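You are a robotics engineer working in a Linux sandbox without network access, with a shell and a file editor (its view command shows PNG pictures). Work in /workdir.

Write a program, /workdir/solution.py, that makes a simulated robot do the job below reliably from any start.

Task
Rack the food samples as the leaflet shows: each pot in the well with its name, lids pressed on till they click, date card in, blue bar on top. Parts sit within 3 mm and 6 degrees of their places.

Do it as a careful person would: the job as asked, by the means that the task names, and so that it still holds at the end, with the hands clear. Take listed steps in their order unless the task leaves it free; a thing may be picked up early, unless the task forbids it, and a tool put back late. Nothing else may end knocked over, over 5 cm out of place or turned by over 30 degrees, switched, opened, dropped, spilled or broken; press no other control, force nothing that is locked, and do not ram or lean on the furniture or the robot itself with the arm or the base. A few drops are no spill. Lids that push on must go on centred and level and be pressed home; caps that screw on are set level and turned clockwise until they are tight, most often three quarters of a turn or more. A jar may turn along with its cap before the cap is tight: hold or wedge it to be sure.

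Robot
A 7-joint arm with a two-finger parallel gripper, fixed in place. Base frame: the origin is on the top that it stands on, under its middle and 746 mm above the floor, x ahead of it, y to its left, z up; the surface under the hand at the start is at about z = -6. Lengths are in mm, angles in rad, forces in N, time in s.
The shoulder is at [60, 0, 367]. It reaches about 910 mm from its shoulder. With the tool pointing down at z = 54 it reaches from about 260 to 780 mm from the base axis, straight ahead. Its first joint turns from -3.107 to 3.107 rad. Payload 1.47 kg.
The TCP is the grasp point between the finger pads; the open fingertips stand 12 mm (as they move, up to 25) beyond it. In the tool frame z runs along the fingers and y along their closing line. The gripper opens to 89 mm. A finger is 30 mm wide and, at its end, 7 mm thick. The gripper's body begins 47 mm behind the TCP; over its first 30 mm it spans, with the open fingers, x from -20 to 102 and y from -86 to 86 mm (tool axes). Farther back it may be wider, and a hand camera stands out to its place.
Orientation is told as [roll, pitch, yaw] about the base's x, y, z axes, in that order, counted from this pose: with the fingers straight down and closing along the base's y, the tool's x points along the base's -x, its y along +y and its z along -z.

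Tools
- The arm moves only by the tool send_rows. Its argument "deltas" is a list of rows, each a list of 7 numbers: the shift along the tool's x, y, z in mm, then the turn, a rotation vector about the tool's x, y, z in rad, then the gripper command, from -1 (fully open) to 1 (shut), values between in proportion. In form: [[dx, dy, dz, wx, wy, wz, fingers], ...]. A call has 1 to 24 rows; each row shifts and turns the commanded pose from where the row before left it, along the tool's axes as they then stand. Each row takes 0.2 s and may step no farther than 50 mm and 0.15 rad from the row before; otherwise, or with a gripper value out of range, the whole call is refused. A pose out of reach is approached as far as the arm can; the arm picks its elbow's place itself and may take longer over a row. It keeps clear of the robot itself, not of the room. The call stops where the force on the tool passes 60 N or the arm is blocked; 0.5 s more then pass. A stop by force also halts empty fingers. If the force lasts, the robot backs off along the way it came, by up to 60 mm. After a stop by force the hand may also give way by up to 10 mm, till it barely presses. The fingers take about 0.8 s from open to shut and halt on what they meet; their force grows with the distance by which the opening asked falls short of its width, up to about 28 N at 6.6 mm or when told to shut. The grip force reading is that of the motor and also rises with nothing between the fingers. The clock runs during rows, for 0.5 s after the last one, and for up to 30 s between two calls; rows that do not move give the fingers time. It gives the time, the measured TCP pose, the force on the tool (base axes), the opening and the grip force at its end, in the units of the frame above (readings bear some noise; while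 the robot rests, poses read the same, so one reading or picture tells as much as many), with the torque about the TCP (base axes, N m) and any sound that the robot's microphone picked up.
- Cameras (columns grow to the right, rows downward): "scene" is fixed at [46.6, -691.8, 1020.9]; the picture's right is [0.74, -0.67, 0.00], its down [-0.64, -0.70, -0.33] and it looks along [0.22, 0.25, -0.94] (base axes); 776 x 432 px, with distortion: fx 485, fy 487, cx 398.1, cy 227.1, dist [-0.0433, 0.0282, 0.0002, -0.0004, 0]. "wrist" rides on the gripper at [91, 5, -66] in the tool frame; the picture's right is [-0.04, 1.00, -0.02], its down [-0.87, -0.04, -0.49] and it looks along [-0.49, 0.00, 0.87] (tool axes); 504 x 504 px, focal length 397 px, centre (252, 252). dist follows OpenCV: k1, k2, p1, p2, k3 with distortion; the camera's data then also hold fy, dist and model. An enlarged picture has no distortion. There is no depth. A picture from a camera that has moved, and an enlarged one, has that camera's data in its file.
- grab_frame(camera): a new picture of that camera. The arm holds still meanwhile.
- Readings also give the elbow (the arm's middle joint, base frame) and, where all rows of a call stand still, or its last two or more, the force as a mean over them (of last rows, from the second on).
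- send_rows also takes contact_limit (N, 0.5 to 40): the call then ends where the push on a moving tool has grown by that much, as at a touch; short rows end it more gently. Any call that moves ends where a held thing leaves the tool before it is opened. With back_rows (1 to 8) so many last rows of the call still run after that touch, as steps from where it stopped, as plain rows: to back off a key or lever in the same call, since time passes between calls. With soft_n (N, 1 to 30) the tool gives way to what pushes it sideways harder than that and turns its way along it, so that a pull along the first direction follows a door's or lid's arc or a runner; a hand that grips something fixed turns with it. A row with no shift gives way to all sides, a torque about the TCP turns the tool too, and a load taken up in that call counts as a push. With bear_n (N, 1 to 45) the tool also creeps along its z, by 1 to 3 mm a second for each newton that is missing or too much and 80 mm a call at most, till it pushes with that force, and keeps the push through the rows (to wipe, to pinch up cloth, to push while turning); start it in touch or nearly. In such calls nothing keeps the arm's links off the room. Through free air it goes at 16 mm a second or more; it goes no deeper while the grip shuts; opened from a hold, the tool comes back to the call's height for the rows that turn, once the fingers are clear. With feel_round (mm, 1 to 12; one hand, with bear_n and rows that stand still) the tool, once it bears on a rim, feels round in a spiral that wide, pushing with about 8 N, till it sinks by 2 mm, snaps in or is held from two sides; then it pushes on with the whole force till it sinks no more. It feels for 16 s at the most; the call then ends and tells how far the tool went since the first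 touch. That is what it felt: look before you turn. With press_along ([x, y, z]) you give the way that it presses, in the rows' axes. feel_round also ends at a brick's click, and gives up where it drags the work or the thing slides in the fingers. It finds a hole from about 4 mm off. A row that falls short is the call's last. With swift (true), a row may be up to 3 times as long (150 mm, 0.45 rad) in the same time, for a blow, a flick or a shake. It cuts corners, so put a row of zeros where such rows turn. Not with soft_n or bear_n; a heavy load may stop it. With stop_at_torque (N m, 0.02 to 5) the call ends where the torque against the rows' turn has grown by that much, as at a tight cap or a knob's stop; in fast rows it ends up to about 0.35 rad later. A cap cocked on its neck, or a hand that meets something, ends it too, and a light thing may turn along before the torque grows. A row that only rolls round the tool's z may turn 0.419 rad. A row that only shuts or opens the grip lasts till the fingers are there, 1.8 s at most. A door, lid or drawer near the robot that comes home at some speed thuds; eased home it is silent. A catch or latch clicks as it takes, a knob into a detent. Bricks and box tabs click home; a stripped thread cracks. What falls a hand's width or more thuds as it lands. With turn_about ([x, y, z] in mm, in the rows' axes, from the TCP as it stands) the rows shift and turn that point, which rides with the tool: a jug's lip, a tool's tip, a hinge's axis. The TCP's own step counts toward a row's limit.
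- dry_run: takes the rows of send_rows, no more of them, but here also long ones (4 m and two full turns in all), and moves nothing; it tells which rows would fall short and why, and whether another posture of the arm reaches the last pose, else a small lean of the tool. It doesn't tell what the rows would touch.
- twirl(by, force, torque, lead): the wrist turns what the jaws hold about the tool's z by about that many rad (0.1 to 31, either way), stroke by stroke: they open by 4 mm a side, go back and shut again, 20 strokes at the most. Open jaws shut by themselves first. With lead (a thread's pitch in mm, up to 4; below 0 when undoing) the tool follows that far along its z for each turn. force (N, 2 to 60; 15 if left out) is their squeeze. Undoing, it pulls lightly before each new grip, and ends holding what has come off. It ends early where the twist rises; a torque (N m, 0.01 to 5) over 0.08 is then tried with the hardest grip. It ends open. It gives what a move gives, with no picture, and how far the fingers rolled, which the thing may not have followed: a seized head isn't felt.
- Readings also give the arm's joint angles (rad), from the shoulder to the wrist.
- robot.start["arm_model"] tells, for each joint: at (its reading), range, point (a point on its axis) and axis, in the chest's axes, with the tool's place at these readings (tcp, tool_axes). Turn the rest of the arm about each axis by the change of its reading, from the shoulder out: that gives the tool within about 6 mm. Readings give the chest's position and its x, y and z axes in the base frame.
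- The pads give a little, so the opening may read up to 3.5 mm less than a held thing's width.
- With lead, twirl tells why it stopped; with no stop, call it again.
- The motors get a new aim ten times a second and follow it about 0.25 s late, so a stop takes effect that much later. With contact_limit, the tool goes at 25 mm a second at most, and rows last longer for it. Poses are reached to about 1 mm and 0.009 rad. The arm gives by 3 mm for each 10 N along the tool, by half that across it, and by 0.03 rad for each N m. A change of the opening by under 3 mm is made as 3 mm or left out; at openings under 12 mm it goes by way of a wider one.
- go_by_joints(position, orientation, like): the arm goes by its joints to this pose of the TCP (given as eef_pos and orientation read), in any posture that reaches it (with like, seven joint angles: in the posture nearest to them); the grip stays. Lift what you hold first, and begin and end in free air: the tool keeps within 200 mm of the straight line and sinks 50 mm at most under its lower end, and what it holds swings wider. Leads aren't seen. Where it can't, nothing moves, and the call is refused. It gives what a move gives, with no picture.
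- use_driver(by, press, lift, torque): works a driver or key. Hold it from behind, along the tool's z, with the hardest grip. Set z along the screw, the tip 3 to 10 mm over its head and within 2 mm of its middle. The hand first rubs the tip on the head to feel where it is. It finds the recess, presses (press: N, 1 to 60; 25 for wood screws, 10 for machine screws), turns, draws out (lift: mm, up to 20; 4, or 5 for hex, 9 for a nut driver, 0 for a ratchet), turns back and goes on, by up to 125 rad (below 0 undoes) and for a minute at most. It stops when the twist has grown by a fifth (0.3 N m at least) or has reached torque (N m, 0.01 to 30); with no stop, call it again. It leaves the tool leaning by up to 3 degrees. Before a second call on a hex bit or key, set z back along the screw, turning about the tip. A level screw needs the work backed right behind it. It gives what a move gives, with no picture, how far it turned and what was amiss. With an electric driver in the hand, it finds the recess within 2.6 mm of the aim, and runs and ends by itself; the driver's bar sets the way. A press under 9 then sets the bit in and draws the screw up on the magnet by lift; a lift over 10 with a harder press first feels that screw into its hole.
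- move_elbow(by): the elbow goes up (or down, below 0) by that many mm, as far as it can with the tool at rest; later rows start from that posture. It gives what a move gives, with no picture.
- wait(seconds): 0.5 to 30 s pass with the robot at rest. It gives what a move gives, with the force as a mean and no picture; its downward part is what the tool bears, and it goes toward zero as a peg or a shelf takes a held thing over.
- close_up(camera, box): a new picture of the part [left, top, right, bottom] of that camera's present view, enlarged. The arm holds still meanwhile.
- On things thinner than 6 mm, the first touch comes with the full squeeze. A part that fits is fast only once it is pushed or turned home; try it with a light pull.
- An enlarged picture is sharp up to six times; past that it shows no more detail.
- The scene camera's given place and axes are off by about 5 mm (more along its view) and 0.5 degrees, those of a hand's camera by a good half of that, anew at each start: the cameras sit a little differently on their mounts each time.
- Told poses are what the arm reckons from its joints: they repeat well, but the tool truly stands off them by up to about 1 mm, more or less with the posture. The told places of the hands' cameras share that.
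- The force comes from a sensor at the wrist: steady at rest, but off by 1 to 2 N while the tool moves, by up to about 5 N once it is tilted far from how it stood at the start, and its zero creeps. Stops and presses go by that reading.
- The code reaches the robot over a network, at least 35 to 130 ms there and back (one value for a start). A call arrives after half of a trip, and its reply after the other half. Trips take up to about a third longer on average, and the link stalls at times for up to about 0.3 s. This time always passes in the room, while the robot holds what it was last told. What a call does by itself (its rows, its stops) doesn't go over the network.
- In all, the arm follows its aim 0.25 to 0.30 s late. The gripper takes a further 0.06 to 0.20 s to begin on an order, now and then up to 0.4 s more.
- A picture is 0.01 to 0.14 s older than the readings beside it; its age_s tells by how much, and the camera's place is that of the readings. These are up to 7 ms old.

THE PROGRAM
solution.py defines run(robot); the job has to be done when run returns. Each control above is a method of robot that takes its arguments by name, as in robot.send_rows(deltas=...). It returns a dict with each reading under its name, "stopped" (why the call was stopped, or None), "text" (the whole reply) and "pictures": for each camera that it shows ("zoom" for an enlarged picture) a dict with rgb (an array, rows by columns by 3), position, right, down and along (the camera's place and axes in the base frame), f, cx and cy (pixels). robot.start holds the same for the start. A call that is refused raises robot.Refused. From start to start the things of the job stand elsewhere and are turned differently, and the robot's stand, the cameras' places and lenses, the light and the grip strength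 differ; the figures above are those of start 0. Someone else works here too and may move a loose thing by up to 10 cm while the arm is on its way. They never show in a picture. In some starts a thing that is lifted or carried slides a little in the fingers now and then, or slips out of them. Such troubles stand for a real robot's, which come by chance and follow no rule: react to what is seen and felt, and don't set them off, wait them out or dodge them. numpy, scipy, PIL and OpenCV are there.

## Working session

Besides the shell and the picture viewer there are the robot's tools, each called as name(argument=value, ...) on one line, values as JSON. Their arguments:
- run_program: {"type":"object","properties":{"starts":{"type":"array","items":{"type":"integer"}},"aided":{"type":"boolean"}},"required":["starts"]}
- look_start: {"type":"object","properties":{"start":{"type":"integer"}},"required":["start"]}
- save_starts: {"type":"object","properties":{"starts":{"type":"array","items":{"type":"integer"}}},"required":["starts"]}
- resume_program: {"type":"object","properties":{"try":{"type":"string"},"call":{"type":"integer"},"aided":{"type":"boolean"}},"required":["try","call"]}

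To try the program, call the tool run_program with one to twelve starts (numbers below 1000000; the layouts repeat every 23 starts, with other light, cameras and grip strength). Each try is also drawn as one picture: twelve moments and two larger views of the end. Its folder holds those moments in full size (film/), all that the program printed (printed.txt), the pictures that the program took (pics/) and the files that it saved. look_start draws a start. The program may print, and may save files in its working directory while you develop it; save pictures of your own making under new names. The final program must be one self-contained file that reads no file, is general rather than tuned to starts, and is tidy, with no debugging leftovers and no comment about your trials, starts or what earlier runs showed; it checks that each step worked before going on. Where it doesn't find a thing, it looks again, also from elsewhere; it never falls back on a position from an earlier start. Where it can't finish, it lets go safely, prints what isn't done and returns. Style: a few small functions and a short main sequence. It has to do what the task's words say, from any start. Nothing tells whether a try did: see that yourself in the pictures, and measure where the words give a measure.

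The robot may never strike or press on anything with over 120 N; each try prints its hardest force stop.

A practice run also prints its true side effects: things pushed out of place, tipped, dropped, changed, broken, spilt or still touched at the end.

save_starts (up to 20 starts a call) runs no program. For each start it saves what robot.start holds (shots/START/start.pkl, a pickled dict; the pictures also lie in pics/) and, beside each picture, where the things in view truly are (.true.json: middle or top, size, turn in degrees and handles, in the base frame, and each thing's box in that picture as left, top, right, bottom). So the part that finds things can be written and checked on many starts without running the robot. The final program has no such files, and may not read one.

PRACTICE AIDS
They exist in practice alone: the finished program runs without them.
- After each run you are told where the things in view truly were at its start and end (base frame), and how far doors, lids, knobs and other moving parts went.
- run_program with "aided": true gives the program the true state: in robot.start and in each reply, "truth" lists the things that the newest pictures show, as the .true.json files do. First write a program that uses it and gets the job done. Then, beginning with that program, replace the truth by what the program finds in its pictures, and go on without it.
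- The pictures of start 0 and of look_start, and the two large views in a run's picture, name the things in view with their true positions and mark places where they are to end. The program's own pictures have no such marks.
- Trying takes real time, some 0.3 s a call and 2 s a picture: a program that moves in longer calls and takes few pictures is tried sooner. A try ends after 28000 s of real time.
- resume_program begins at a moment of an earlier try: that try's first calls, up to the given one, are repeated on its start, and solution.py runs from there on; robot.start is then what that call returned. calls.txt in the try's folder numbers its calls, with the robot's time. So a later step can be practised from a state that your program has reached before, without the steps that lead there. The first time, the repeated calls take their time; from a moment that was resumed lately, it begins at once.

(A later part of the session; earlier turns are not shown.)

```bash
cd /workdir/dev && cat src/e_plan.py src/f_bench.py
```

```text
# ---------------------------------------------------------------- choosing poses and ways
# A load is a thing in the hand's frame: origin at the TCP, x toward the camera, z against the fingers.

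HEADINGS = np.linspace(-np.pi, np.pi, 24, endpoint=False)
PITCHES = np.arange(-8, 12) / 10
BARRED = 1000.0
HOVER = 70.0
# The room between each finger and a thing that is to be taken: as a rule, and in a crowded place.
WIDE, NARROW = 11.0, 4.0
# The further room that the empty and the carrying hand give to some things.
BERTHS = {"robot": (7.0, 7.0), "card": (0.0, 14.0), "leaflet": (0.0, 8.0)}


def hand_frame(pose):
    return turn(pose[..., 3], -pose[..., 4])


def in_room(load, pose):
    return Thing(load.name, pose[:3] + hand_frame(pose) @ load.foot, pose[3] + load.yaw, load.scale, load.pitch - pose[4])


def in_hand(thing, pose):
    return Thing(thing.name, (thing.foot - pose[:3]) @ hand_frame(pose), wrap(thing.yaw - pose[3]), thing.scale,
                 thing.pitch + pose[4])


def grip_on(thing, pitch):
    """The load that a thing makes when the fingers take it with this pitch against its own axis."""
    width, height, depth = thing.scale * np.array(GRIPS[thing.kind])
    corner = 0.0
    if thing.kind in ("lid", "bar"):
        corner = np.clip(-30 * pitch, -9, 9)
        depth = (depth - (15 - abs(corner)) * abs(np.sin(pitch))) / np.cos(pitch)
    else:
        depth *= 0.4 if thing.pitch else max(np.cos(pitch) ** 2, 0.4)
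    foot = [corner, 0, depth - fingertip(width)] - height * turn(0.0, pitch)[:, 2]
    return Thing(thing.name, foot, 0.0, thing.scale, pitch)


def poses_for(load, foot, yaws, lean=0.0):
    """The poses that hold a load with its foot at a point and with this lean, one for each yaw."""
    poses = np.stack(np.broadcast_arrays(*foot.T, yaws - load.yaw, load.pitch - lean), -1)
    return shifted(poses, -hand_frame(poses) @ load.foot)


def resting(load, place, yaws, lean):
    """The poses at which a round load rests on a place of the table, upright or on its side."""
    radius, _, height = load.scale * np.array(SOLIDS[load.kind][0][4:])
    return poses_for(load, place + radius * abs(np.sin(lean)) * UP - height / 2 * np.sin(lean) * way(yaws), yaws, lean)


def grasps_of(thing, load, flip):
    """The poses that take a thing as this load; a thing that is not round from above, from one of its two sides."""
    yaws = np.array([thing.yaw + np.pi * flip]) if thing.has_sides else HEADINGS
    return poses_for(load, thing.foot, yaws, thing.pitch * (-1) ** flip)


def balls(width, load):
    """Balls (x, y, z, radius) that cover the hand and its load."""
    y, tip = width / 2, -fingertip(width)
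    side = [(x, y + 4, tip + 4, 4) for x in (-12, 0, 12)] + [(x, y + 7, tip + 22, 7) for x in (-9, 9)]
    side += [(0, y + 15, tip + 45, 16), (0, y + 22, tip + 71, 20), (0, 20, 66, 22), (0, 28, 105, 42), (0, 10, 160, 55),
             (0, 0, 230, 65), (92, 5, 78, 27), (56, 0, 85, 24)]
    parts = [side, np.multiply(side, [1, -1, 1, 1])]
    if load:
        _, _, length, breadth, corner, bottom, top = SOLIDS[load.kind][0]
        lines = [np.linspace(-half, half, 3 + int(half / 8)) for half in (length + 0.8 * corner, breadth + 0.8 * corner)]
        level, points = np.r_[0, 0, 0, 0, load.pitch], list(product(*lines, (bottom - HANGS[load.kind], bottom, top)))
        parts.append(in_room(load, level).at(points) @ hand_frame(level) @ np.eye(3, 4))
    return np.vstack(parts)


def clearance(poses, things, width, load=None):
    """The least gap between the hand and the things, for each pose."""
    cover = balls(width, load)
    middles = poses[..., None, :3] + cover[:, :3] @ hand_frame(poses).swapaxes(-1, -2)
    return np.min([(thing.distance(middles) - cover[:, 3]).min(-1) - BERTHS.get(thing.kind, (0, 0))[bool(load)]
                   for thing in things], 0)


def strain(poses):
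    """How awkward poses are for the arm."""
    reach, twist = stretch(poses), np.abs(spin(poses))
    radius, angle = bearing(wrist(poses))
    askew = np.abs(wrap(angle - bearing(poses)[1]))
    barred = (reach < WRIST_NEAR) | (reach > WRIST_FAR) | (twist > MAX_SPIN) | (radius < 190)
    return (BARRED * barred + 6 * ramp(reach, 250, WRIST_NEAR) ** 2 + 4 * ramp(reach, 625, WRIST_FAR)
            + 3 * ramp(radius, 290, 190) + 8 * ramp(angle, 1.85, 2.2) + 12 * ramp(askew, 0.35, 0.8)
            + 2 * (twist / MAX_SPIN) ** 3)


def effort(poses, things, width):
    """The cost of working at poses: strain, and crowding there and on the way in."""
    steps = np.stack([backed(poses, distance) for distance in (0, HOVER / 2, HOVER)])
    gap = clearance(steps, things, width).min(0)
    return strain(steps).max(0) + 5 * ramp(gap, 25, 0) ** 2 + 33 * ramp(gap, 2, -8) + BARRED * (gap < -8)


def jaws_for(thing, spare):
    return thing.scale * GRIPS[thing.kind][0] + 2 * spare


def easiest(grasps, thing, things):
    costs = np.minimum(effort(grasps, things, jaws_for(thing, WIDE)), effort(grasps, things, jaws_for(thing, NARROW)) + 12)
    return costs.min(), grasps[np.argmin(costs)]


def plan_grasp(thing, seat, things, caution=1):
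    """The best load and pose to take a thing with, and its pose at the seat: None if it needs a new grip first.

    The greater the caution, the more an easy way of taking it counts.
    """
    options = []
    ends = (0, 40) if thing.pitch and thing.kind == "pot" else (0,)  # a fallen pot may be taken near either end
    twists = (0, -0.6, 0.6, -1.2, 1.2) if thing.kind == "bar" else (0,)  # and the bar's round knob from any side
    for pitch, flip, end, twist in product(PITCHES, (0, 1), ends, twists):
        load = grip_on(thing, pitch + thing.pitch * (-1) ** flip)
        load.foot, load.yaw = load.at(end * UP), twist
        taking, grasp = easiest(grasps_of(thing, load, flip), thing, things)
        pose = poses_for(load, seat.foot, seat.yaw + np.pi * flip)
        seating = effort(pose, things, jaws_for(thing, 5)) + 25 * abs(pitch) + 8 * abs(twist)
        options.append((taking + end / 10, seating, load, grasp, pose))
    detour = 0 if thing.pitch else min(option[1] for option in options) + (4 if thing.kind in ROUND else BARRED)
    options += [(taking, detour + 3 * abs(grasp[4]), load, grasp, None) for taking, _, load, grasp, _ in options]
    taking, seating, load, grasp, pose = min(options, key=lambda option: caution * option[0] + option[1])
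    if taking + seating >= BARRED:
        raise Trouble(f"no way to take the {thing.name}")
    return load, grasp, pose


def room_at(points, things):
    return np.min([thing.distance(points) for thing in things], 0)


def free_spot(near, holds, things):
    """A roomy place and a heading that suit all these (load, lean) pairs; it lies between things on the table."""
    feet = [near] + [thing.foot for thing in things]
    places = np.vstack([np.linspace(a, b, 9)[1:-1] for a, b in combinations(feet, 2)])
    places[:, 2] = near[2]
    radius, pitch = bearing(places)[0], np.mean([load.pitch - lean for load, lean in holds])
    costs = (((radius - 470 - 160 * pitch) / 90) ** 2 + BARRED * (np.abs(radius - 480) > 190)
             + 25 * np.maximum((90 - room_at(places, things)) / 60, 0) ** 4 + np.linalg.norm(places - near, axis=1) / 70)
    options = []
    for _ in range(25):
        place = places[np.argmin(costs)]
        efforts = sum(effort(resting(load, place, HEADINGS, lean), things, jaws_for(load, 8)) for load, lean in holds)
        options.append((costs.min() + efforts.min(), place, HEADINGS[np.argmin(efforts)]))
        costs += BARRED * (np.linalg.norm(places - place, axis=1) < 30)
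    return min(options, key=lambda option: option[0])[1:]


def lane(start, goal, things):
    """Points on the table from start to goal: round the things where that is not far, and wide of the tall ones."""
    lines = [np.arange(min(ends) - 165, max(ends) + 165, 10.0) for ends in zip(start[:2], goal[:2])]
    points = np.vstack([[*goal[:2], start[2]], start, list(product(*lines, start[2:]))])
    radius = bearing(points)[0]
    toll = 1 + 60 * ramp(radius, 300, 100) + 5 * ramp(radius, 680, 900)
    for height, berth, weight in ((5, 45, 4), (50, 50, 8), (85, 70, 16), (280, 165, 600)):
        toll += weight * ramp(room_at(points + height * UP, things), berth, 15)
    tree = cKDTree(points)
    links = tree.sparse_distance_matrix(tree, 23.0, output_type="coo_matrix")
    links.data *= toll[links.row] + toll[links.col]
    onward, path = dijkstra(links, indices=0, return_predecessors=True)[1], [1]
    while path[-1]:
        path.append(onward[path[-1]])
    return points[path]


def lengths(steps):
    return np.r_[0, np.cumsum(steps)]


def low_carry(start, goal, things, load, table):
    """Poses that carry a round thing low over the table, where a fall does the least harm."""
    first, last = in_room(load, start), in_room(load, goal)
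    feet = lane(np.r_[first.foot[:2], table], last.foot, things)
    gone = lengths(np.linalg.norm(np.diff(feet, axis=0), axis=1))
    slopes = [end.foot[2] - 1.5 * np.maximum(apart - 45, 0) for end, apart in ((first, gone), (last, gone[-1] - gone))]
    feet[:, 2] = np.maximum(np.max(slopes, 0), table + HANGS[load.kind] + 10)
    twists = [spin(pose) + bearing(pose)[1] - bearing(end.foot)[1] for pose, end in ((start, first), (goal, last))]
    twist, lean = (np.interp(gone, gone[[0, -1]], ends) for ends in (twists, (first.pitch, last.pitch)))
    return poses_for(load, feet, bearing(feet)[1] + twist, lean)


def drawn_in(poses, things):
    """The poses, moved toward the base where the hand would come near the wall."""
    walls = [thing for thing in things if thing.name == "wall"]
    for _ in walls * 3:
        short = np.maximum(25 - clearance(poses, walls, FULL_OPEN), 0)
        poses = shifted(poses, -short[..., None] * way(bearing(poses)[1]))
    return poses


def off_base(pose, things, width, load):
    """The pose moved out from the base, and as far up as it takes to be clear there."""
    radius, angle = bearing(pose)
    poses = shifted(pose, (260 - radius) * way(angle) + np.arange(0.0, 200.0, 10.0)[:, None] * UP)
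    return poses[np.argmax(np.minimum(clearance(poses, things, width, load), 10 if load else 35))]


def way_out(pose, things, width, load):
    """The nearest pose at this height from which a load can rise past the robot's plate, which overhangs the table."""
    distances = np.arange(0.0, 200.0, 10.0)
    poses = shifted(pose, distances[:, None, None] * way(HEADINGS))
    over = np.min([clearance(shifted(poses, lift * UP), things[:1], width, load) for lift in (25, 50, 75)], 0)
    beside = np.minimum.accumulate(clearance(poses, things, width, load))
    costs = distances[:, None] + 30 * np.maximum(18 - over, 0) + 30 * np.maximum(min(beside[0, 0], 12) - beside, 0)
    return poses.reshape(-1, 5)[np.argmin(costs + strain(poses))]


def route(poses, things, width, load):
    """Evenly spaced poses along these, raised wherever the hand or its load would come near a thing."""
    stride, margin = (20.0, 10.0) if load else (38.0, 35.0)
    steps = np.diff(poses, axis=0)
    gone = lengths(np.maximum(np.linalg.norm(steps[:, :3], axis=1), 280 * np.hypot(*steps[:, 3:].T)))
    lifts, index = np.arange(0.0, 300.0, 10.0), np.arange(2 + int(gone[-1] / stride))
    path = np.stack([np.interp(index * gone[-1] / index[-1], gone, column) for column in poses.T], 1)
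    path = drawn_in(path, things)
    if not load and len(path) > 4:
        path[:, 2] = np.maximum(path[:, 2], 130)
    gaps = clearance(shifted(path[:, None], lifts[:, None] * UP), things, width, load)
    wanted = np.minimum(gaps[0, 0] + 0.25 * stride * index, gaps[-1, 0] + 0.25 * stride * index[::-1])
    wanted = np.minimum(np.minimum(wanted, margin), gaps.max(1)) - 0.5
    need = lifts[np.argmax(gaps >= wanted[:, None], 1)]
    path[:, 2] += np.max(need - stride * np.maximum(np.abs(index - index[:, None]) - 1, 0), 1)
    beyond_reach = np.minimum(np.maximum(stretch(path) - 632, 0), 10 * np.minimum(index, index[::-1]))
    path[:, :3] -= beyond_reach[:, None] * way(bearing(path)[1])
    return np.vstack([path, poses[-1]])


# ---------------------------------------------------------------- the robot at its table


class Bench:
    """The arm, its camera, and what is known of the things on the table."""

    def __init__(self, robot):
        self.arm, self.mount, self.white = Arm(robot), np.zeros(6), 1.0
        self.things, self.rack, self.earlier = [Thing("robot", np.zeros(3))], None, []
        self.held = self.load = self.grasp = None
        camera = robot.start["pictures"]["wrist"]
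        self.eye, self.gaze = np.array([camera["position"] - self.arm.at, camera["along"]]) @ self.arm.axes

    def named(self, *names):
        return [thing for thing in self.things if thing.name in names]

    def besides(self, thing):
        return [other for other in self.things if other is not thing]

    def look(self, box=None):
        self.arm.rest()
        if box is None:
            picture = self.arm.robot.grab_frame(camera="wrist")["pictures"]["wrist"]
        else:
            picture = self.arm.robot.close_up(camera="wrist", box=box)["pictures"]["zoom"]
        return View(dict(picture, tcp=self.arm.at), self.arm.axes, self.arm.reply["opening"], self.mount, self.white)

    def sight(self, point, distance, heading, pitch):
        """The pose that puts a point in the middle of the picture."""
        pose = np.r_[point, heading, pitch]
        return shifted(pose, -axes(pose) @ (self.eye + distance * self.gaze))

    def look_down(self, point, height):
        """A view of a point from as straight above as is easy for the arm."""
        radius, angle = np.clip(bearing(point), [230, -2.3], [800, 1.8])
        aside = radius - np.clip(radius, 440, 700)
        pitch = np.arctan2(-self.gaze[0], self.gaze[2]) + np.arctan2(aside, height)
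        if self.arm.at[2] < 300:
            self.go(self.perch(self.arm.at))
        self.swing(self.sight(SHOULDER * [1, 1, 0] + radius * way(angle), np.hypot(height, aside), angle, pitch))
        return self.look()

    def go(self, goal):
        """Moves to a pose clear of all things; close to the robot's plate it goes straight out and in."""
        stops, width = [self.arm.pose, goal], self.arm.reply["opening"]
        if self.load and self.load.kind == "bar":
            stops[1:1] = [way_out(pose, self.things, width, self.load) for pose in stops]
        elif np.linalg.norm((goal - stops[0])[:2]) > 40:
            if self.load and self.load.kind in ROUND:
                poses = low_carry(*stops, self.things, self.load, self.rack.foot[2])
                return self.arm.move(route(poses, self.things, width, self.load), 48.0)
            stops[1:1] = [off_base(pose, self.things, width, self.load) for pose in stops if bearing(pose)[0] < 220]
        self.arm.move(np.vstack([route(leg, self.things, width, self.load) for leg in map(sweep, stops, stops[1:])]), 48.0)

    def swing(self, goal):
        """Goes to a high pose by the joints, through a nearer one if the wall is in the way."""
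        path = sweep(self.arm.pose, drawn_in(goal, self.things))
        inner = drawn_in(path, self.things)
        apart = np.linalg.norm(inner - path, axis=1)
        if apart.max() > 20:
            self.arm.unwind(inner[np.argmax(apart)])
        self.arm.unwind(path[-1])

    def perch(self, near):
        """An easy pose above all things."""
        angle = np.clip(bearing(near)[1], -2.0, 1.7)
        return drawn_in(np.r_[SHOULDER + 510 * way(angle) - 22 * UP, angle, 0.0], self.things)

    def ease_elbow(self, toward):
        """Puts the arm into its plain posture, if it is high up or twisted."""
        if self.arm.at[2] < 300 and self.arm.is_twisted:
            self.go(self.perch(self.arm.at))
        if self.arm.at[2] > 300:
            self.swing(self.perch(toward))


def find_rack(bench):
    """Finds and measures the rack, and reads which food each well is for."""
    bench.arm.move(raised_to(bench.arm.pose, 350))
    start = bearing(bench.arm.pose)[1]
    for angle in sorted(np.arange(-2.0, 1.9, 0.4), key=lambda angle: abs(angle - 0.7 * start)):
        rack = spot_rack(bench.look_down(SHOULDER + 440 * way(angle), 700))
        if rack is None:
            continue
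        middle = rack.at(WELLS[2])
        views = [bench.look_down(middle, 650), bench.look_down(middle, 450)]
        for twist in (-2.1, -0.7, 0.7, 2.1):
            bench.swing(bench.sight(middle, 300, bearing(middle)[1] + twist, 0.0))
            views.append(bench.look())
        rack, mount, match = calibrate(views, rack)
        if match > 0.85:
            bench.rack, bench.mount, bench.white = rack, mount, white_of(views[1], rack)
            bench.things.append(rack)
            return read_strips(views, rack, bench.white)
    raise Trouble("the rack was not found")


def overview(bench, shift=0.0):
    """Views from above all round the rack."""
    places = [(0, -150), (-330, -130), (-330, 130), (0, 170), (300, 130), (300, -150)]
    return [bench.look_down(bench.rack.at([x * (1 + shift), y * (1 + shift), 0]), 600) for x, y in places]


def survey(bench):
    """Notes where the loose things are, and the leaflet with the wall behind it."""
    wanted = [*FOODS, *["lid"] * 5, "stand", "bar"]
    for shift in (0.0, 0.5, -0.4):
        views = overview(bench, shift)
        bench.earlier += views
        if not bench.named("leaflet"):
            leaflet = spot_leaflet(views, bench.rack)
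            bench.things += [leaflet, Thing("wall", leaflet.foot, leaflet.yaw)]
        for kind in ("lid", "bar", "pot", "stand"):
            for thing in spot(views, bench.rack, kind, bench.things):
                if thing.name in wanted:
                    wanted.remove(thing.name)
                    bench.things.append(thing)
        if not wanted:
            bench.things.append(card_in(*bench.named("stand"), bench.rack))
            return
    raise Trouble("not found: " + ", ".join(wanted))


def recognise(bench, thing, views, least=None):
    """Measures a thing wherever the views show it standing, the card by its stand.

    With a least match, it is also tried as it was last seen.
    """
    if thing.kind == "card":
        stand, = bench.named("stand")
        seen = recognise(bench, stand, views, least)
        thing.settle(card_in(stand, bench.rack))
        return seen
    fixed = [other for other in bench.besides(thing) if other.kind in ("robot", "rack", "leaflet", thing.kind)]
    for found in spot(views, bench.rack, thing.kind, fixed, [(SURE - least, thing)] if least else []):
        if found.name == thing.name:
            thing.settle(found)
            return True
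    return False


def close_ups(bench, point):
    """Enlarged views of a point from four sides."""
    for offset in ([-50, -190, 0], [-200, 0, 0], [-50, 190, 0], [100, 0, 0]):
        view = bench.look_down(point + turn(bearing(point)[1]) @ offset, 450)
        corner = np.clip(view.project(point).astype(int) - 126, 0, 252)
        yield bench.look(np.r_[corner, corner + 252].tolist())


def recognise_fallen(bench, thing, views):
    """Measures a pot or lid however it lies, by a close look at the likeliest places in the views."""
    others, table = bench.besides(thing), bench.rack.foot[2]

    def mapped(some):
        return {view: clues(view, bench.earlier, thing, table) for view in some}

    for _, guess in spot_fallen(mapped(views), thing, table, others)[:3]:
        score, found = likeliest_pose(mapped(close_ups(bench, guess.middle)), thing, guess.middle, table, others)
        L("!! fallen", thing.name, round(_, 2), _err(guess), round(score, 2), _err(found))  # DEV
        if score > 0.5:
            thing.settle(found)
            return True
    return False


def search(bench, thing):
    """Looks for a thing from above its last place, then all round. Gives the views that show it."""
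    views = [bench.look_down(thing.foot, 450)]
    if recognise(bench, thing, views):
        return views
    bench.arm.grip(FULL_OPEN)
    for shift in (0.0, 0.5):
        views += overview(bench, shift)
        if recognise(bench, thing, views) or thing.kind in ROUND and recognise_fallen(bench, thing, views[1:]):
            return views
    raise Trouble(f"the {thing.name} was not found")


def follow_rack(bench, views):
    """Follows small shifts of the rack, which stands loose on the table. Gives how well it matches the views."""
    hiding = bench.things + [in_room(load, bench.arm.pose) for load in [bench.load] if load]
    found, match = refine(bench.rack, views, (3, 3, 0, 0.02, 0, 0), hiding=hiding)
    if match > 0.75:
        bench.rack.settle(found)
    return match
```

```bash
cd /workdir/dev && cat src/g_task.py; cat dbg.py; cat brief.py | head -60
```

```text
# ---------------------------------------------------------------- taking and placing

# Where a thing ends on the rack: the height of its foot, and the height at which it first meets its seat.
SEATS = {"pot": (11.0, BLOCK_TOP), "lid": (57.0, 67.0), "card": (11.0, SLOT[2]), "bar": (69.0, 89.0)}
# How far under a thing's width the fingers are told to shut: the pots are thin and crack in a hard grip.
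SQUEEZE = {"pot": 4.5, "lid": 6.0, "card": 9.0, "bar": 8.0}
# The share of its outline that a thing has to show where it is expected.
LEAST_MATCH = {"pot": 0.45, "lid": 0.55, "card": 0.68, "bar": 0.58}
# Offsets at which a seat is tried, along the thing's x and y.
PROBES = [(0, 0), (0, 0), (-2, 0), (2, 0), (0, 1), (0, -1), (-3.5, 0), (3.5, 0)]
# The hand's pitch before and after it turns a thing by a quarter.
RIGHTING = (0.85 - QUARTER, 0.85)
PRESS = 46.0
TRIES = 12


def pull_out(bench, pot):
    """If a fallen pot lies close along another thing, the fingers take it by its ends and draw it away."""
    arm, others, length = bench.arm, bench.besides(pot), pot.scale * SOLIDS["pot"][0][6]
    poses = np.array([[*pot.middle, pot.yaw + side, pitch] for side, pitch in product((-QUARTER, QUARTER), PITCHES)])
    poses = backed(poses, fingertip(length) - 4)
    costs = effort(poses, others, length + 16) + 5 * np.abs(poses[:, 4])
    if room_at(pot.middle + 10 * UP, others) > 31 or costs.min() > 30:
        return
    pose, steps = poses[np.argmin(costs)], 35 * way(HEADINGS)
    arm.grip(length + 16)
    bench.ease_elbow(pose)
    bench.go(backed(pose, HOVER))
    if not arm.touch(pose, 8.0, 5.0):
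        arm.grip(length - SQUEEZE["pot"])
        arm.touch(shifted(pose, steps[np.argmax(room_at(pot.middle + steps, others))] + 2 * UP), 8.0)
        arm.grip(length + 16)
    pot.foot = pot.foot + (arm.at - pose[:3]) * [1, 1, 0]
    arm.send(backed(arm.pose, HOVER), 15.0)


def approach(bench, thing, seat, caution):
    """Comes over a thing and measures it there, till it lies as expected. Gives the plan for taking it."""
    bench.arm.grip(jaws_for(thing, WIDE))
    for doubt in (0.08, 0.0, -0.06, -0.06):
        load, grasp, onward = plan_grasp(thing, seat, bench.besides(thing), caution)
        bench.ease_elbow(grasp)
        bench.go(backed(grasp, HOVER))
        before, view = replace(thing), bench.look()
        if not recognise(bench, thing, [view], LEAST_MATCH[thing.kind] + doubt):
            search(bench, thing)
        elif np.linalg.norm(thing.foot - before.foot) < 8 and thing.pitch == before.pitch:
            thing.fallen = thing.pitch != 0 or thing.kind == "lid" and is_hollow(view, thing)
            leans = thing.kind in ROUND and room_at(thing.foot, bench.besides(thing)) < jaws_for(thing, -3) / 2
            poses = grasps_of(thing, load, int(np.cos(grasp[3] - thing.yaw) < 0))
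            return load, poses[np.argmax(np.cos(poses[:, 3] - grasp[3]))], None if thing.fallen or leans else onward
    raise Trouble(f"the {thing.name} could not be measured")


def reach_round(bench, thing, grasp):
    """Lowers the open fingers round a thing."""
    arm = bench.arm
    if clearance(grasp, bench.besides(thing), arm.width) < 0:
        arm.grip(jaws_for(thing, NARROW))
    arm.move(backed(grasp, HOVER - 10))
    arm.touch(grasp, 8.0, 5.0)
    if arm.short_of(grasp) > 4.5:
        raise Trouble(f"the fingers did not get round the {thing.name}")


def is_in_place(bench, thing):
    """Whether a thing, or the card's stand, is still where it was measured, now that the fingers are round it."""
    thing = bench.named("stand")[0] if thing.kind == "card" else thing
    found, match = best_fit(thing, [bench.look()], (8, 8, 0, 0.15 * thing.has_sides), (10, 6, 3, 1.5), [bench.rack])
    L("  -> in place", thing.name, _f(thing.local(found.foot)), round(match, 2), _err(thing))  # DEV
    return match > 0.3 and np.linalg.norm(found.foot - thing.foot) < 5


def take(bench, thing, load, grasp):
    """Closes the fingers on a thing and lifts it off its place."""
    arm, width = bench.arm, jaws_for(thing, 0)
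    if arm.grip(max(width - SQUEEZE[thing.kind], 0)) > width + 3 or not arm.holds:
        raise Trouble(f"the {thing.name} is not between the fingers")
    bench.held, bench.load, bench.grasp = thing, load, grasp
    bench.things.remove(thing)
    lifted = shifted(grasp, (24 if thing.kind == "card" else 5) * UP)
    outward = max(-np.tan(grasp[4]), 0) * way(grasp[3])  # fingers that lean back may be under the robot's stand
    arm.move([lifted, shifted(lifted, (HANGS[thing.kind] + 5) * (UP + outward))], 8.0)


def lower(bench, pose, slack, force=4.0):
    """Lowers the load to a pose, or up to the slack below it, till it rests. The card bears only a light touch."""
    bench.arm.touch(shifted(pose, -slack * UP), 2.0 if bench.held.kind == "card" else force, 2.5)
    if not bench.arm.holds:
        raise Trouble(f"the {bench.held.name} has slipped out")


def release(bench):
    """Opens the fingers, lifts them off and notes where the load was left."""
    pose = bench.arm.pose
    bench.held.settle(in_room(bench.load, pose))
    bench.things.append(bench.held)
    bench.arm.grip(jaws_for(bench.held, 6))
    bench.held = bench.load = None
    bench.arm.send(backed(pose, HOVER), 15.0)
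    bench.arm.rest()


def set_down(bench, pose):
    """Puts the load down on the table, or the card into its stand."""
    bench.go(shifted(pose, (80 if bench.held.kind == "card" else 32) * UP))
    lower(bench, pose, 6)
    release(bench)


def stand_aside(bench):
    """Stands the load on a free place; a fallen one is righted there by quarter turns, each with a new grip."""
    thing = bench.held
    lean = QUARTER * np.sign(bench.load.pitch) * (thing.pitch != 0 and not -0.7 < bench.load.pitch < 0.75)
    pitches = RIGHTING if lean > -1 else RIGHTING[::-1]
    quarters = int(lean != 0) if thing.pitch else 2 * thing.fallen
    loads = [grip_on(thing, pitch) for pitch in pitches[2 - quarters:]]
    holds = [(bench.load, lean)] + [(load, load.pitch - pitch) for load in loads for pitch in pitches]
    place, heading = free_spot(np.r_[thing.foot[:2], bench.rack.foot[2]], holds, bench.things)
    poses = [resting(load, place, heading, lean) for load, lean in holds]
    set_down(bench, poses[0])
    for load, grasp, pose in zip(loads, poses[1::2], poses[2::2]):
        bench.arm.grip(jaws_for(thing, WIDE))
        bench.ease_elbow(grasp)
        bench.go(backed(grasp, HOVER))
        reach_round(bench, thing, grasp)
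        take(bench, thing, load, grasp)
        set_down(bench, pose)
    thing.foot[2] = place[2]


def line_up(bench, place, heading):
    """Measures the rack from close above it, and a lid or the card in the hand. Gives the pose that seats the load."""
    view, pose, kind = bench.look(), bench.arm.pose, bench.held.kind
    if follow_rack(bench, [view]) < 0.4:
        raise Trouble("the rack is not where it was")
    if kind == "lid":
        bench.load = in_hand(held_lid(in_room(bench.load, pose), view), pose)
    if kind == "card":
        bench.load = in_hand(held_card(in_room(grip_on(bench.held, bench.grasp[4]), pose), view), pose)
    seat = seat_of(bench.held, bench.rack, place)
    return poses_for(bench.load, seat.foot, nearest_turn(seat.yaw, heading))


def is_home(bench, place, pose):
    """Whether the load is down in its seat. If the hand stands high, the camera tells: the load may have slid."""
    above, kind = bench.arm.at[2] - pose[2], bench.held.kind
    limit = 12.0 if kind in ("pot", "card") else 3.5
    if above < limit or kind in ("lid", "card"):
        return -4.5 < above < limit
    seat, view = seat_of(bench.held, bench.rack, place), bench.look()
    deep, high = (refine(seat.nudged([0, 0, z - SEATS[kind][0], 0, 0, 0]), [view], (1, 1, 0, 0, 0, 0), (3, 1.5), bench.things)[1]
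                  for z in SEATS[kind])
    return deep > max(high, LEAST_MATCH[kind])


def push_in(bench, place, pose):
    """Lowers the load gently, then firmly, then feeling round, and tells whether it came home."""
    lower(bench, pose, 8)
    home = is_home(bench, place, pose)
    if home or bench.held.kind == "card":
        return home
    lower(bench, pose, 3, 10.0)
    if is_home(bench, place, pose):
        return True
    bench.arm.feel_round()
    return is_home(bench, place, pose)


def insert(bench, place, pose):
    """Brings the load over its seat and lowers it till it rests at the right depth."""
    arm, kind = bench.arm, bench.held.kind
    high = pose[2] + bench.rack.scale * np.diff(SEATS[kind])[0] + HANGS[kind] + 7
    bench.go(raised_to(pose, high))
    for x, y in PROBES if kind == "card" else PROBES[:2]:
        pose = shifted(line_up(bench, place, pose[3]), turn(pose[3]) @ [x, y, 0])
        arm.move(raised_to(pose, high), 10.0)
        if push_in(bench, place, pose):
            return
        arm.send(raised_to(arm.pose, high), 10.0)
    raise Trouble(f"the {bench.held.name} did not go in")


def recover(bench):
    """Frees the hand after a mishap: what it still holds goes back to where it was."""
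    arm, thing = bench.arm, bench.held
    if thing and arm.holds:
        arm.send(backed(arm.pose, 40), 15.0)
        arm.rest()
        set_down(bench, bench.grasp)
    elif thing:
        release(bench)
    else:
        arm.grip(arm.reply["opening"] + 12)
        arm.send(backed(arm.pose, 40), 15.0)
        arm.rest()


def seat_of(thing, rack, place):
    yaw = nearest_turn(rack.yaw + QUARTER, thing.yaw) if thing.kind == "bar" else rack.yaw
    return Thing(thing.name, rack.at([*place[:2], SEATS[thing.kind][0]]), yaw, rack.scale)


def as_seated(bench, thing, place, views):
    """Fits a thing at its place in the rack. Gives it as found, as it should sit, and the match of its outline."""
    follow_rack(bench, views)
    seat = seat_of(thing, bench.rack, place)
    found, match = best_fit(seat, views, (2, 2, 0, 0), (3.5, 2, 1.2), bench.besides(thing))
    return found, seat, match


def shows_seated(bench, thing, place, views):
    """Whether the views show the thing sitting at its place in the rack."""
    found, seat, match = as_seated(bench, thing, place, views)
    L("  -> seated", thing.name, _f(seat.local(found.foot)[:2]), round(match, 2), round(min(unlikeness(view, found) for view in views)) if thing.kind == "pot" else '')  # DEV
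    return (match > LEAST_MATCH[thing.kind] and np.linalg.norm(found.foot - seat.foot) < 4.5
            and (thing.kind != "pot" or min(unlikeness(view, found) for view in views) < 20))


def bring(bench, thing, place):
    """Puts a thing at its place (x, y on the rack), and tries again after a mishap."""
    caution = 1.0
    for _ in range(TRIES):
        try:
            if thing.kind == "pot" and thing.pitch > 1.3:
                pull_out(bench, thing)
            load, grasp, onward = approach(bench, thing, seat_of(thing, bench.rack, place), caution)
            reach_round(bench, thing, grasp)
            if caution < 3 and not thing.fallen and not is_in_place(bench, thing):
                raise Trouble(f"the {thing.name} has been moved")
            take(bench, thing, load, grasp)
            if onward is None:
                stand_aside(bench)
                caution = 0.5
                continue
            insert(bench, place, onward)
            release(bench)
            if shows_seated(bench, thing, place, [bench.look()]):
                thing.foot[2] = seat_of(thing, bench.rack, place).foot[2]
                return
        except Trouble:
            recover(bench)
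            caution += 1
        views = search(bench, bench.rack)
        if thing.kind != "pot" and shows_seated(bench, thing, place, views):  # from afar a wedged pot looks seated
            thing.settle(seat_of(thing, bench.rack, place))
            return
        thing.foot[2] = bench.rack.foot[2]
        search(bench, thing)
    raise Trouble(f"the {thing.name} is not in its place")


def press(bench, lid):
    """Presses a lid with the shut fingers, harder and harder, till it clicks or bears the full force."""
    arm, top = bench.arm, lid.at([0, 0, 13.5])
    tips = [Thing("lid", -fingertip(0.0) * UP - [15 * np.sign(pitch), 0, 0], pitch=pitch) for pitch in PITCHES[4:13]]
    poses = np.vstack([poses_for(tip, top, HEADINGS) for tip in tips])
    pose = poses[np.argmin(effort(poses, bench.besides(lid), 0.0) + 15 * np.abs(poses[:, 4]) + 5 * (poses[:, 4] != 0)
                           + 0.2 * np.abs(spin(poses) - spin(arm.pose)))]
    arm.grip(0.0)
    bench.go(shifted(pose, 14 * UP))
    arm.touch(shifted(pose, 5 * UP))
    pose, depth, pace = arm.pose, 9.0, 0.45  # slowly: a lid that is struck clicks before it is down
    while depth < 47 and not arm.send(shifted(pose, -depth * UP), pace):
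        force = np.array(arm.reply["ft_force"])
        if force[2] > PRESS or arm.reply.get("heard"):
            break
        pose[:2] += 0.12 * force[:2]  # give way sideways, so as not to drag the rack
        depth, pace = depth + (2.5 if force[2] < 30 else 1.2), 0.9
    arm.stay()
    arm.send(shifted(pose, HOVER * UP), 12.0)


def rack_up(bench, thing, place):
    bring(bench, thing, place)
    bench.rack.contents.append(thing)


def close_pot(bench, pot, lid):
    """Sets a lid on a pot and clicks it home; a lid that does not click is set on anew."""
    bench.arm.sounds = ""
    for _ in range(3):
        bring(bench, lid, bench.rack.local(pot.foot))
        if "snap" not in bench.arm.sounds:
            press(bench, lid)
        if "snap" in bench.arm.sounds:
            bench.rack.contents.append(lid)
            return follow_rack(bench, [bench.look()])
    raise Trouble(f"the lid of the {pot.name} did not click")


def steady(bench, card, limit):
    """If the card's middle leans out by more than the limit, the fingers stand it up and fence it in till it is at rest."""
    arm = bench.arm
    for _ in range(5):
        grasp = plan_grasp(card, card, bench.besides(card))[1]
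        bench.ease_elbow(grasp)
        bench.go(backed(grasp, HOVER))
        found, seat, _ = as_seated(bench, card, SLOT, [bench.look()])
        L("  -> steady", _f(seat.local(found.middle)[:2]), [u["tilt"] for u in _S["truth"] if "date" in u["name"]])  # DEV
        if abs(seat.local(found.middle)[1]) * card.scale < limit:
            return
        arm.grip(jaws_for(card, 13))
        if not arm.touch(grasp, 8.0, 5.0):
            arm.grip(arm.grip(0.0) + 3.5)
            arm.stay(4)
        arm.send(backed(grasp, HOVER), 8.0)


def let_go(bench):
    """Sets the load down on whatever is under it, and lifts the hand clear."""
    if bench.held:
        depth = in_room(bench.load, bench.arm.pose).foot[2] - bench.rack.foot[2]
        bench.arm.touch(shifted(bench.arm.pose, -depth * UP))
        release(bench)
    bench.arm.touch(backed(bench.arm.pose, HOVER), 10.0)


def run(robot):
    bench, left = Bench(robot), ["pots", "lids", "date card", "bar"]
    try:
        foods = find_rack(bench)
        survey(bench)
        for food, well in zip(foods, WELLS):
            rack_up(bench, *bench.named(food), well)
        left.remove("pots")
        for food, lid in zip(foods, bench.named("lid")):
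            close_pot(bench, *bench.named(food), lid)
        left.remove("lids")
        search(bench, bench.rack)
        rack_up(bench, *bench.named("card"), SLOT)
        steady(bench, *bench.named("card"), 1.5)
        left.remove("date card")
        rack_up(bench, *bench.named("bar"), WELLS[2])
        steady(bench, *bench.named("card"), 2.9)
        search(bench, bench.rack)
    except (Trouble, robot.Refused) as trouble:
        print(f"Stopped: {trouble}. Not done: {', '.join(left)}.")
        let_go(bench)


# ======== DEV ONLY
import pickle, sys as _sys, time as _time, traceback
np.set_printoptions(suppress=True, precision=2, linewidth=220)
_log = open('log.txt', 'w'); _S = dict(truth=[], pics=[], known=[], n=0, bench=None)
def L(*a):
    print(*a, file=_log); _log.flush()
def _f(a, n=1): return str(np.round(np.asarray(a, float), n).tolist()).replace(', ', ' ')
_KEY = {'card': 'date', 'rack': 'rack', 'stand': 'stand', 'bar': 'bar', 'lid': 'lid', 'leaflet': 'leaf'}
def _err(t):
    c = t.at([0, -2, 44.4] if t.kind == 'rack' else [0, 0, max(b[6] for b in SOLIDS[t.kind]) / 2])
    ts = [u for u in _S['truth'] if _KEY.get(t.name, t.name) in u['name']]
    if not ts: return '-'
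    u = min(ts, key=lambda u: np.linalg.norm(c - u['centre']))
    return f"err{_f((c - u['centre']) @ turn(t.yaw))} tilt {np.degrees(t.pitch):.1f}/{np.degrees(t.roll):.1f} true {u.get('tilt')}" + (f" dyaw {np.degrees(wrap(4 * (t.yaw - np.radians(u['yaw']))) / 4):.1f}" if t.kind not in ('pot', 'lid') else '')
class _Robot:
    def __init__(s, r): s.r = r; s.start = r.start; s.Refused = r.Refused
    def __getattr__(s, name):
        def call(**k):
            r = getattr(s.r, name)(**k); _S['n'] += 1
            if name == 'grab_frame':
                _S['truth'] = r.get('truth', [])
                for t in _S['truth']:
                    old = [u for u in _S['known'] if u['name'] == t['name']]
                    o = min(old, key=lambda u: np.linalg.norm(np.subtract(u['centre'], t['centre'])), default=None)
                    d = o and np.linalg.norm(np.subtract(o['centre'], t['centre']))
                    if o is None or ('lid' in t['name'] and d > 4): _S['known'].append(dict(t))
                    else:
                        if d > 3: L('      moved', t['name'], o['centre'], t['centre'], 'tilt', t.get('tilt'))
                        o.update(t)
            elif 'eef_pos' in r:
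                if r.get('heard'): _S['F'] = r['ft_force']
                if r.get('heard') not in (None, 'snap'): L('!! HEARD', r['heard'])
                o = {a: b for a, b in k.items() if a in ('contact_limit', 'bear_n', 'feel_round', 'soft_n')}
                L(f"    #{_S['n']} {name[:4]} {len(k.get('deltas', []))} {o or ''} t{r['time']:.0f} {_f(r['eef_pos'])} {_f(r['orientation'], 2)} F{_f(r['ft_force'], 0)} w{r['opening']}/{r['grasp_force']:.0f} q{_f(r['joint angles'])}", r.get('heard') or '', ('STOP ' + r['stopped'][:170]) if r['stopped'] else '')
            return r
        return call
def _wrap(name, post=None):
    fn = globals()[name]
    def inner(*a, **k):
        L(name, *[x.name for x in a if isinstance(x, Thing)])
        if name in ('line_up', 'recognise', 'shows_seated') and _S['pics']: _S['pics'][-1]['tag'] = name
        try: out = fn(*a, **k)
        except Trouble as e:
            L('!! TROUBLE in', name, e); raise
        if post: post(out, *a)
        return out
    globals()[name] = inner
for _n in ('search', 'approach', 'reach_round', 'take', 'release', 'set_down', 'insert', 'recover', 'bring'): _wrap(_n)
_wrap('press', lambda o, b, *a: L('  -> pressed', _S.get('F')))
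_wrap('survey', lambda o, b: L('  ', [(t.name, _f(t.foot[:2], 0), getattr(t, 'score', 0)) for t in b.things]))
_wrap('calibrate', lambda o, *a: L('  cal', _err(o[0]), round(o[0].scale, 3), _f(o[1]), round(o[2], 2)))
_wrap('recognise', lambda o, b, t, *a: L('  ->', o and _err(t)))
_wrap('lower', lambda o, b, p, *a: L('  -> above', round(b.arm.at[2] - p[2], 1)))
_wrap('is_home', lambda o, b, _, p: L('  -> home', o, round(b.arm.at[2] - p[2], 1)))
_wrap('plan_grasp', lambda o, *a: L('  ->', _f(o[1], 2), 'stretch', round(stretch(o[1])), 'spin', round(spin(o[1]), 1), 'regrasp' if o[2] is None else ''))
_wrap('line_up', lambda o, b, *a: L('  -> load', b.load.name, _f(b.load.foot), _err(in_room(b.load, b.arm.pose))))
_wrap('shows_seated')
_refine = refine
def refine(thing, views, *a, **k):
    o = _refine(thing, views, *a, **k)
    L('      refine', thing.name, 'd', _f(thing.local(o[0].foot)), f'm {o[1]:.2f}', _err(o[0]))
    return o
_look = Bench.look
def _look2(b, box=None):
    v = _look(b, box); cp = lambda t: t and dict(name=t.name, foot=t.foot.copy(), yaw=t.yaw, scale=t.scale, pitch=t.pitch, roll=t.roll)
    p = dict(v.picture, at=b.arm.at, axes=b.arm.axes, pose=b.arm.pose, opening=b.arm.reply['opening'], truth=_S['truth'], mount=b.mount, white=b.white, load=cp(b.load), things=[cp(t) for t in b.things], tag=_sys._getframe(1).f_code.co_name, call=_S['n'])
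    p['png'] = cv2.imencode('.png', p.pop('rgb'))[1]; _S['pics'].append(p); L(f"    look {len(_S['pics']) - 1} #{_S['n']}")
    return v
Bench.look = _look2
_run = run
def run(robot):
    t0 = _time.process_time()
    try: _run(_Robot(robot))
    except Exception: L(traceback.format_exc()); print(traceback.format_exc()[-300:])
    L('cpu', _time.process_time() - t0); pickle.dump(_S['pics'], open('looks.pkl', 'wb'))
# brief.py PATTERN : one line of statistics and the unusual events per run
import glob,re,sys,numpy as np
for d in sorted(glob.glob('/workdir/runs/'+sys.argv[1])):
    try: T=open(d+'/log.txt').read()
    except: continue
    ev=[];cur=''
    for l in T.splitlines():
        if l.startswith('bring'): cur=l.split()[1][:4]
        if l.startswith('press'): cur='press'
        if m:=re.match(r'\s+#(\d+)',l): n=m[1]
        if 'TROUBLE' in l and 'in bring' not in l or 'HEARD' in l or 'Error' in l: ev.append(f'#{n} '+l.replace('!! ','').replace('TROUBLE in ','')[:75])
        elif l.startswith('search') and 'rack' not in l: ev.append(l)
        elif 'regrasp' in l: ev.append('re')
        elif 'feel_round' in l: ev.append('feel')
        elif 'passed its limit' in l: ev.append(f'#{n} {cur} FORCE '+re.search(r'limit at (\d+)',l)[1])
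        elif (m:=re.search(r'-> above (\S+)',l)) and abs(float(m[1]))>2.5: ev.append(f'{cur} {m[1]}')
    S={}
    for k,x,y,m,u in re.findall(r'seated (\w+) \[(\S+) (\S+)\] (\S+) (\d*)',T):
        S.setdefault(k if k in('lid','card','bar') else 'pot',[]).append((np.hypot(float(x),float(y)),-float(m),float(u or 0)))
    rm=[float(m) for m in re.findall(r'refine rack d .*? m (\S+)',T)]
    print(d.split('/')[-1],' '.join(f'{k}:d{np.max(v,0)[0]:.1f},m{-np.max(v,0)[1]:.2f}'+(f',u{np.max(v,0)[2]:.0f}' if k=='pot' else '') for k,v in S.items()),'|',' | '.join(ev))
```

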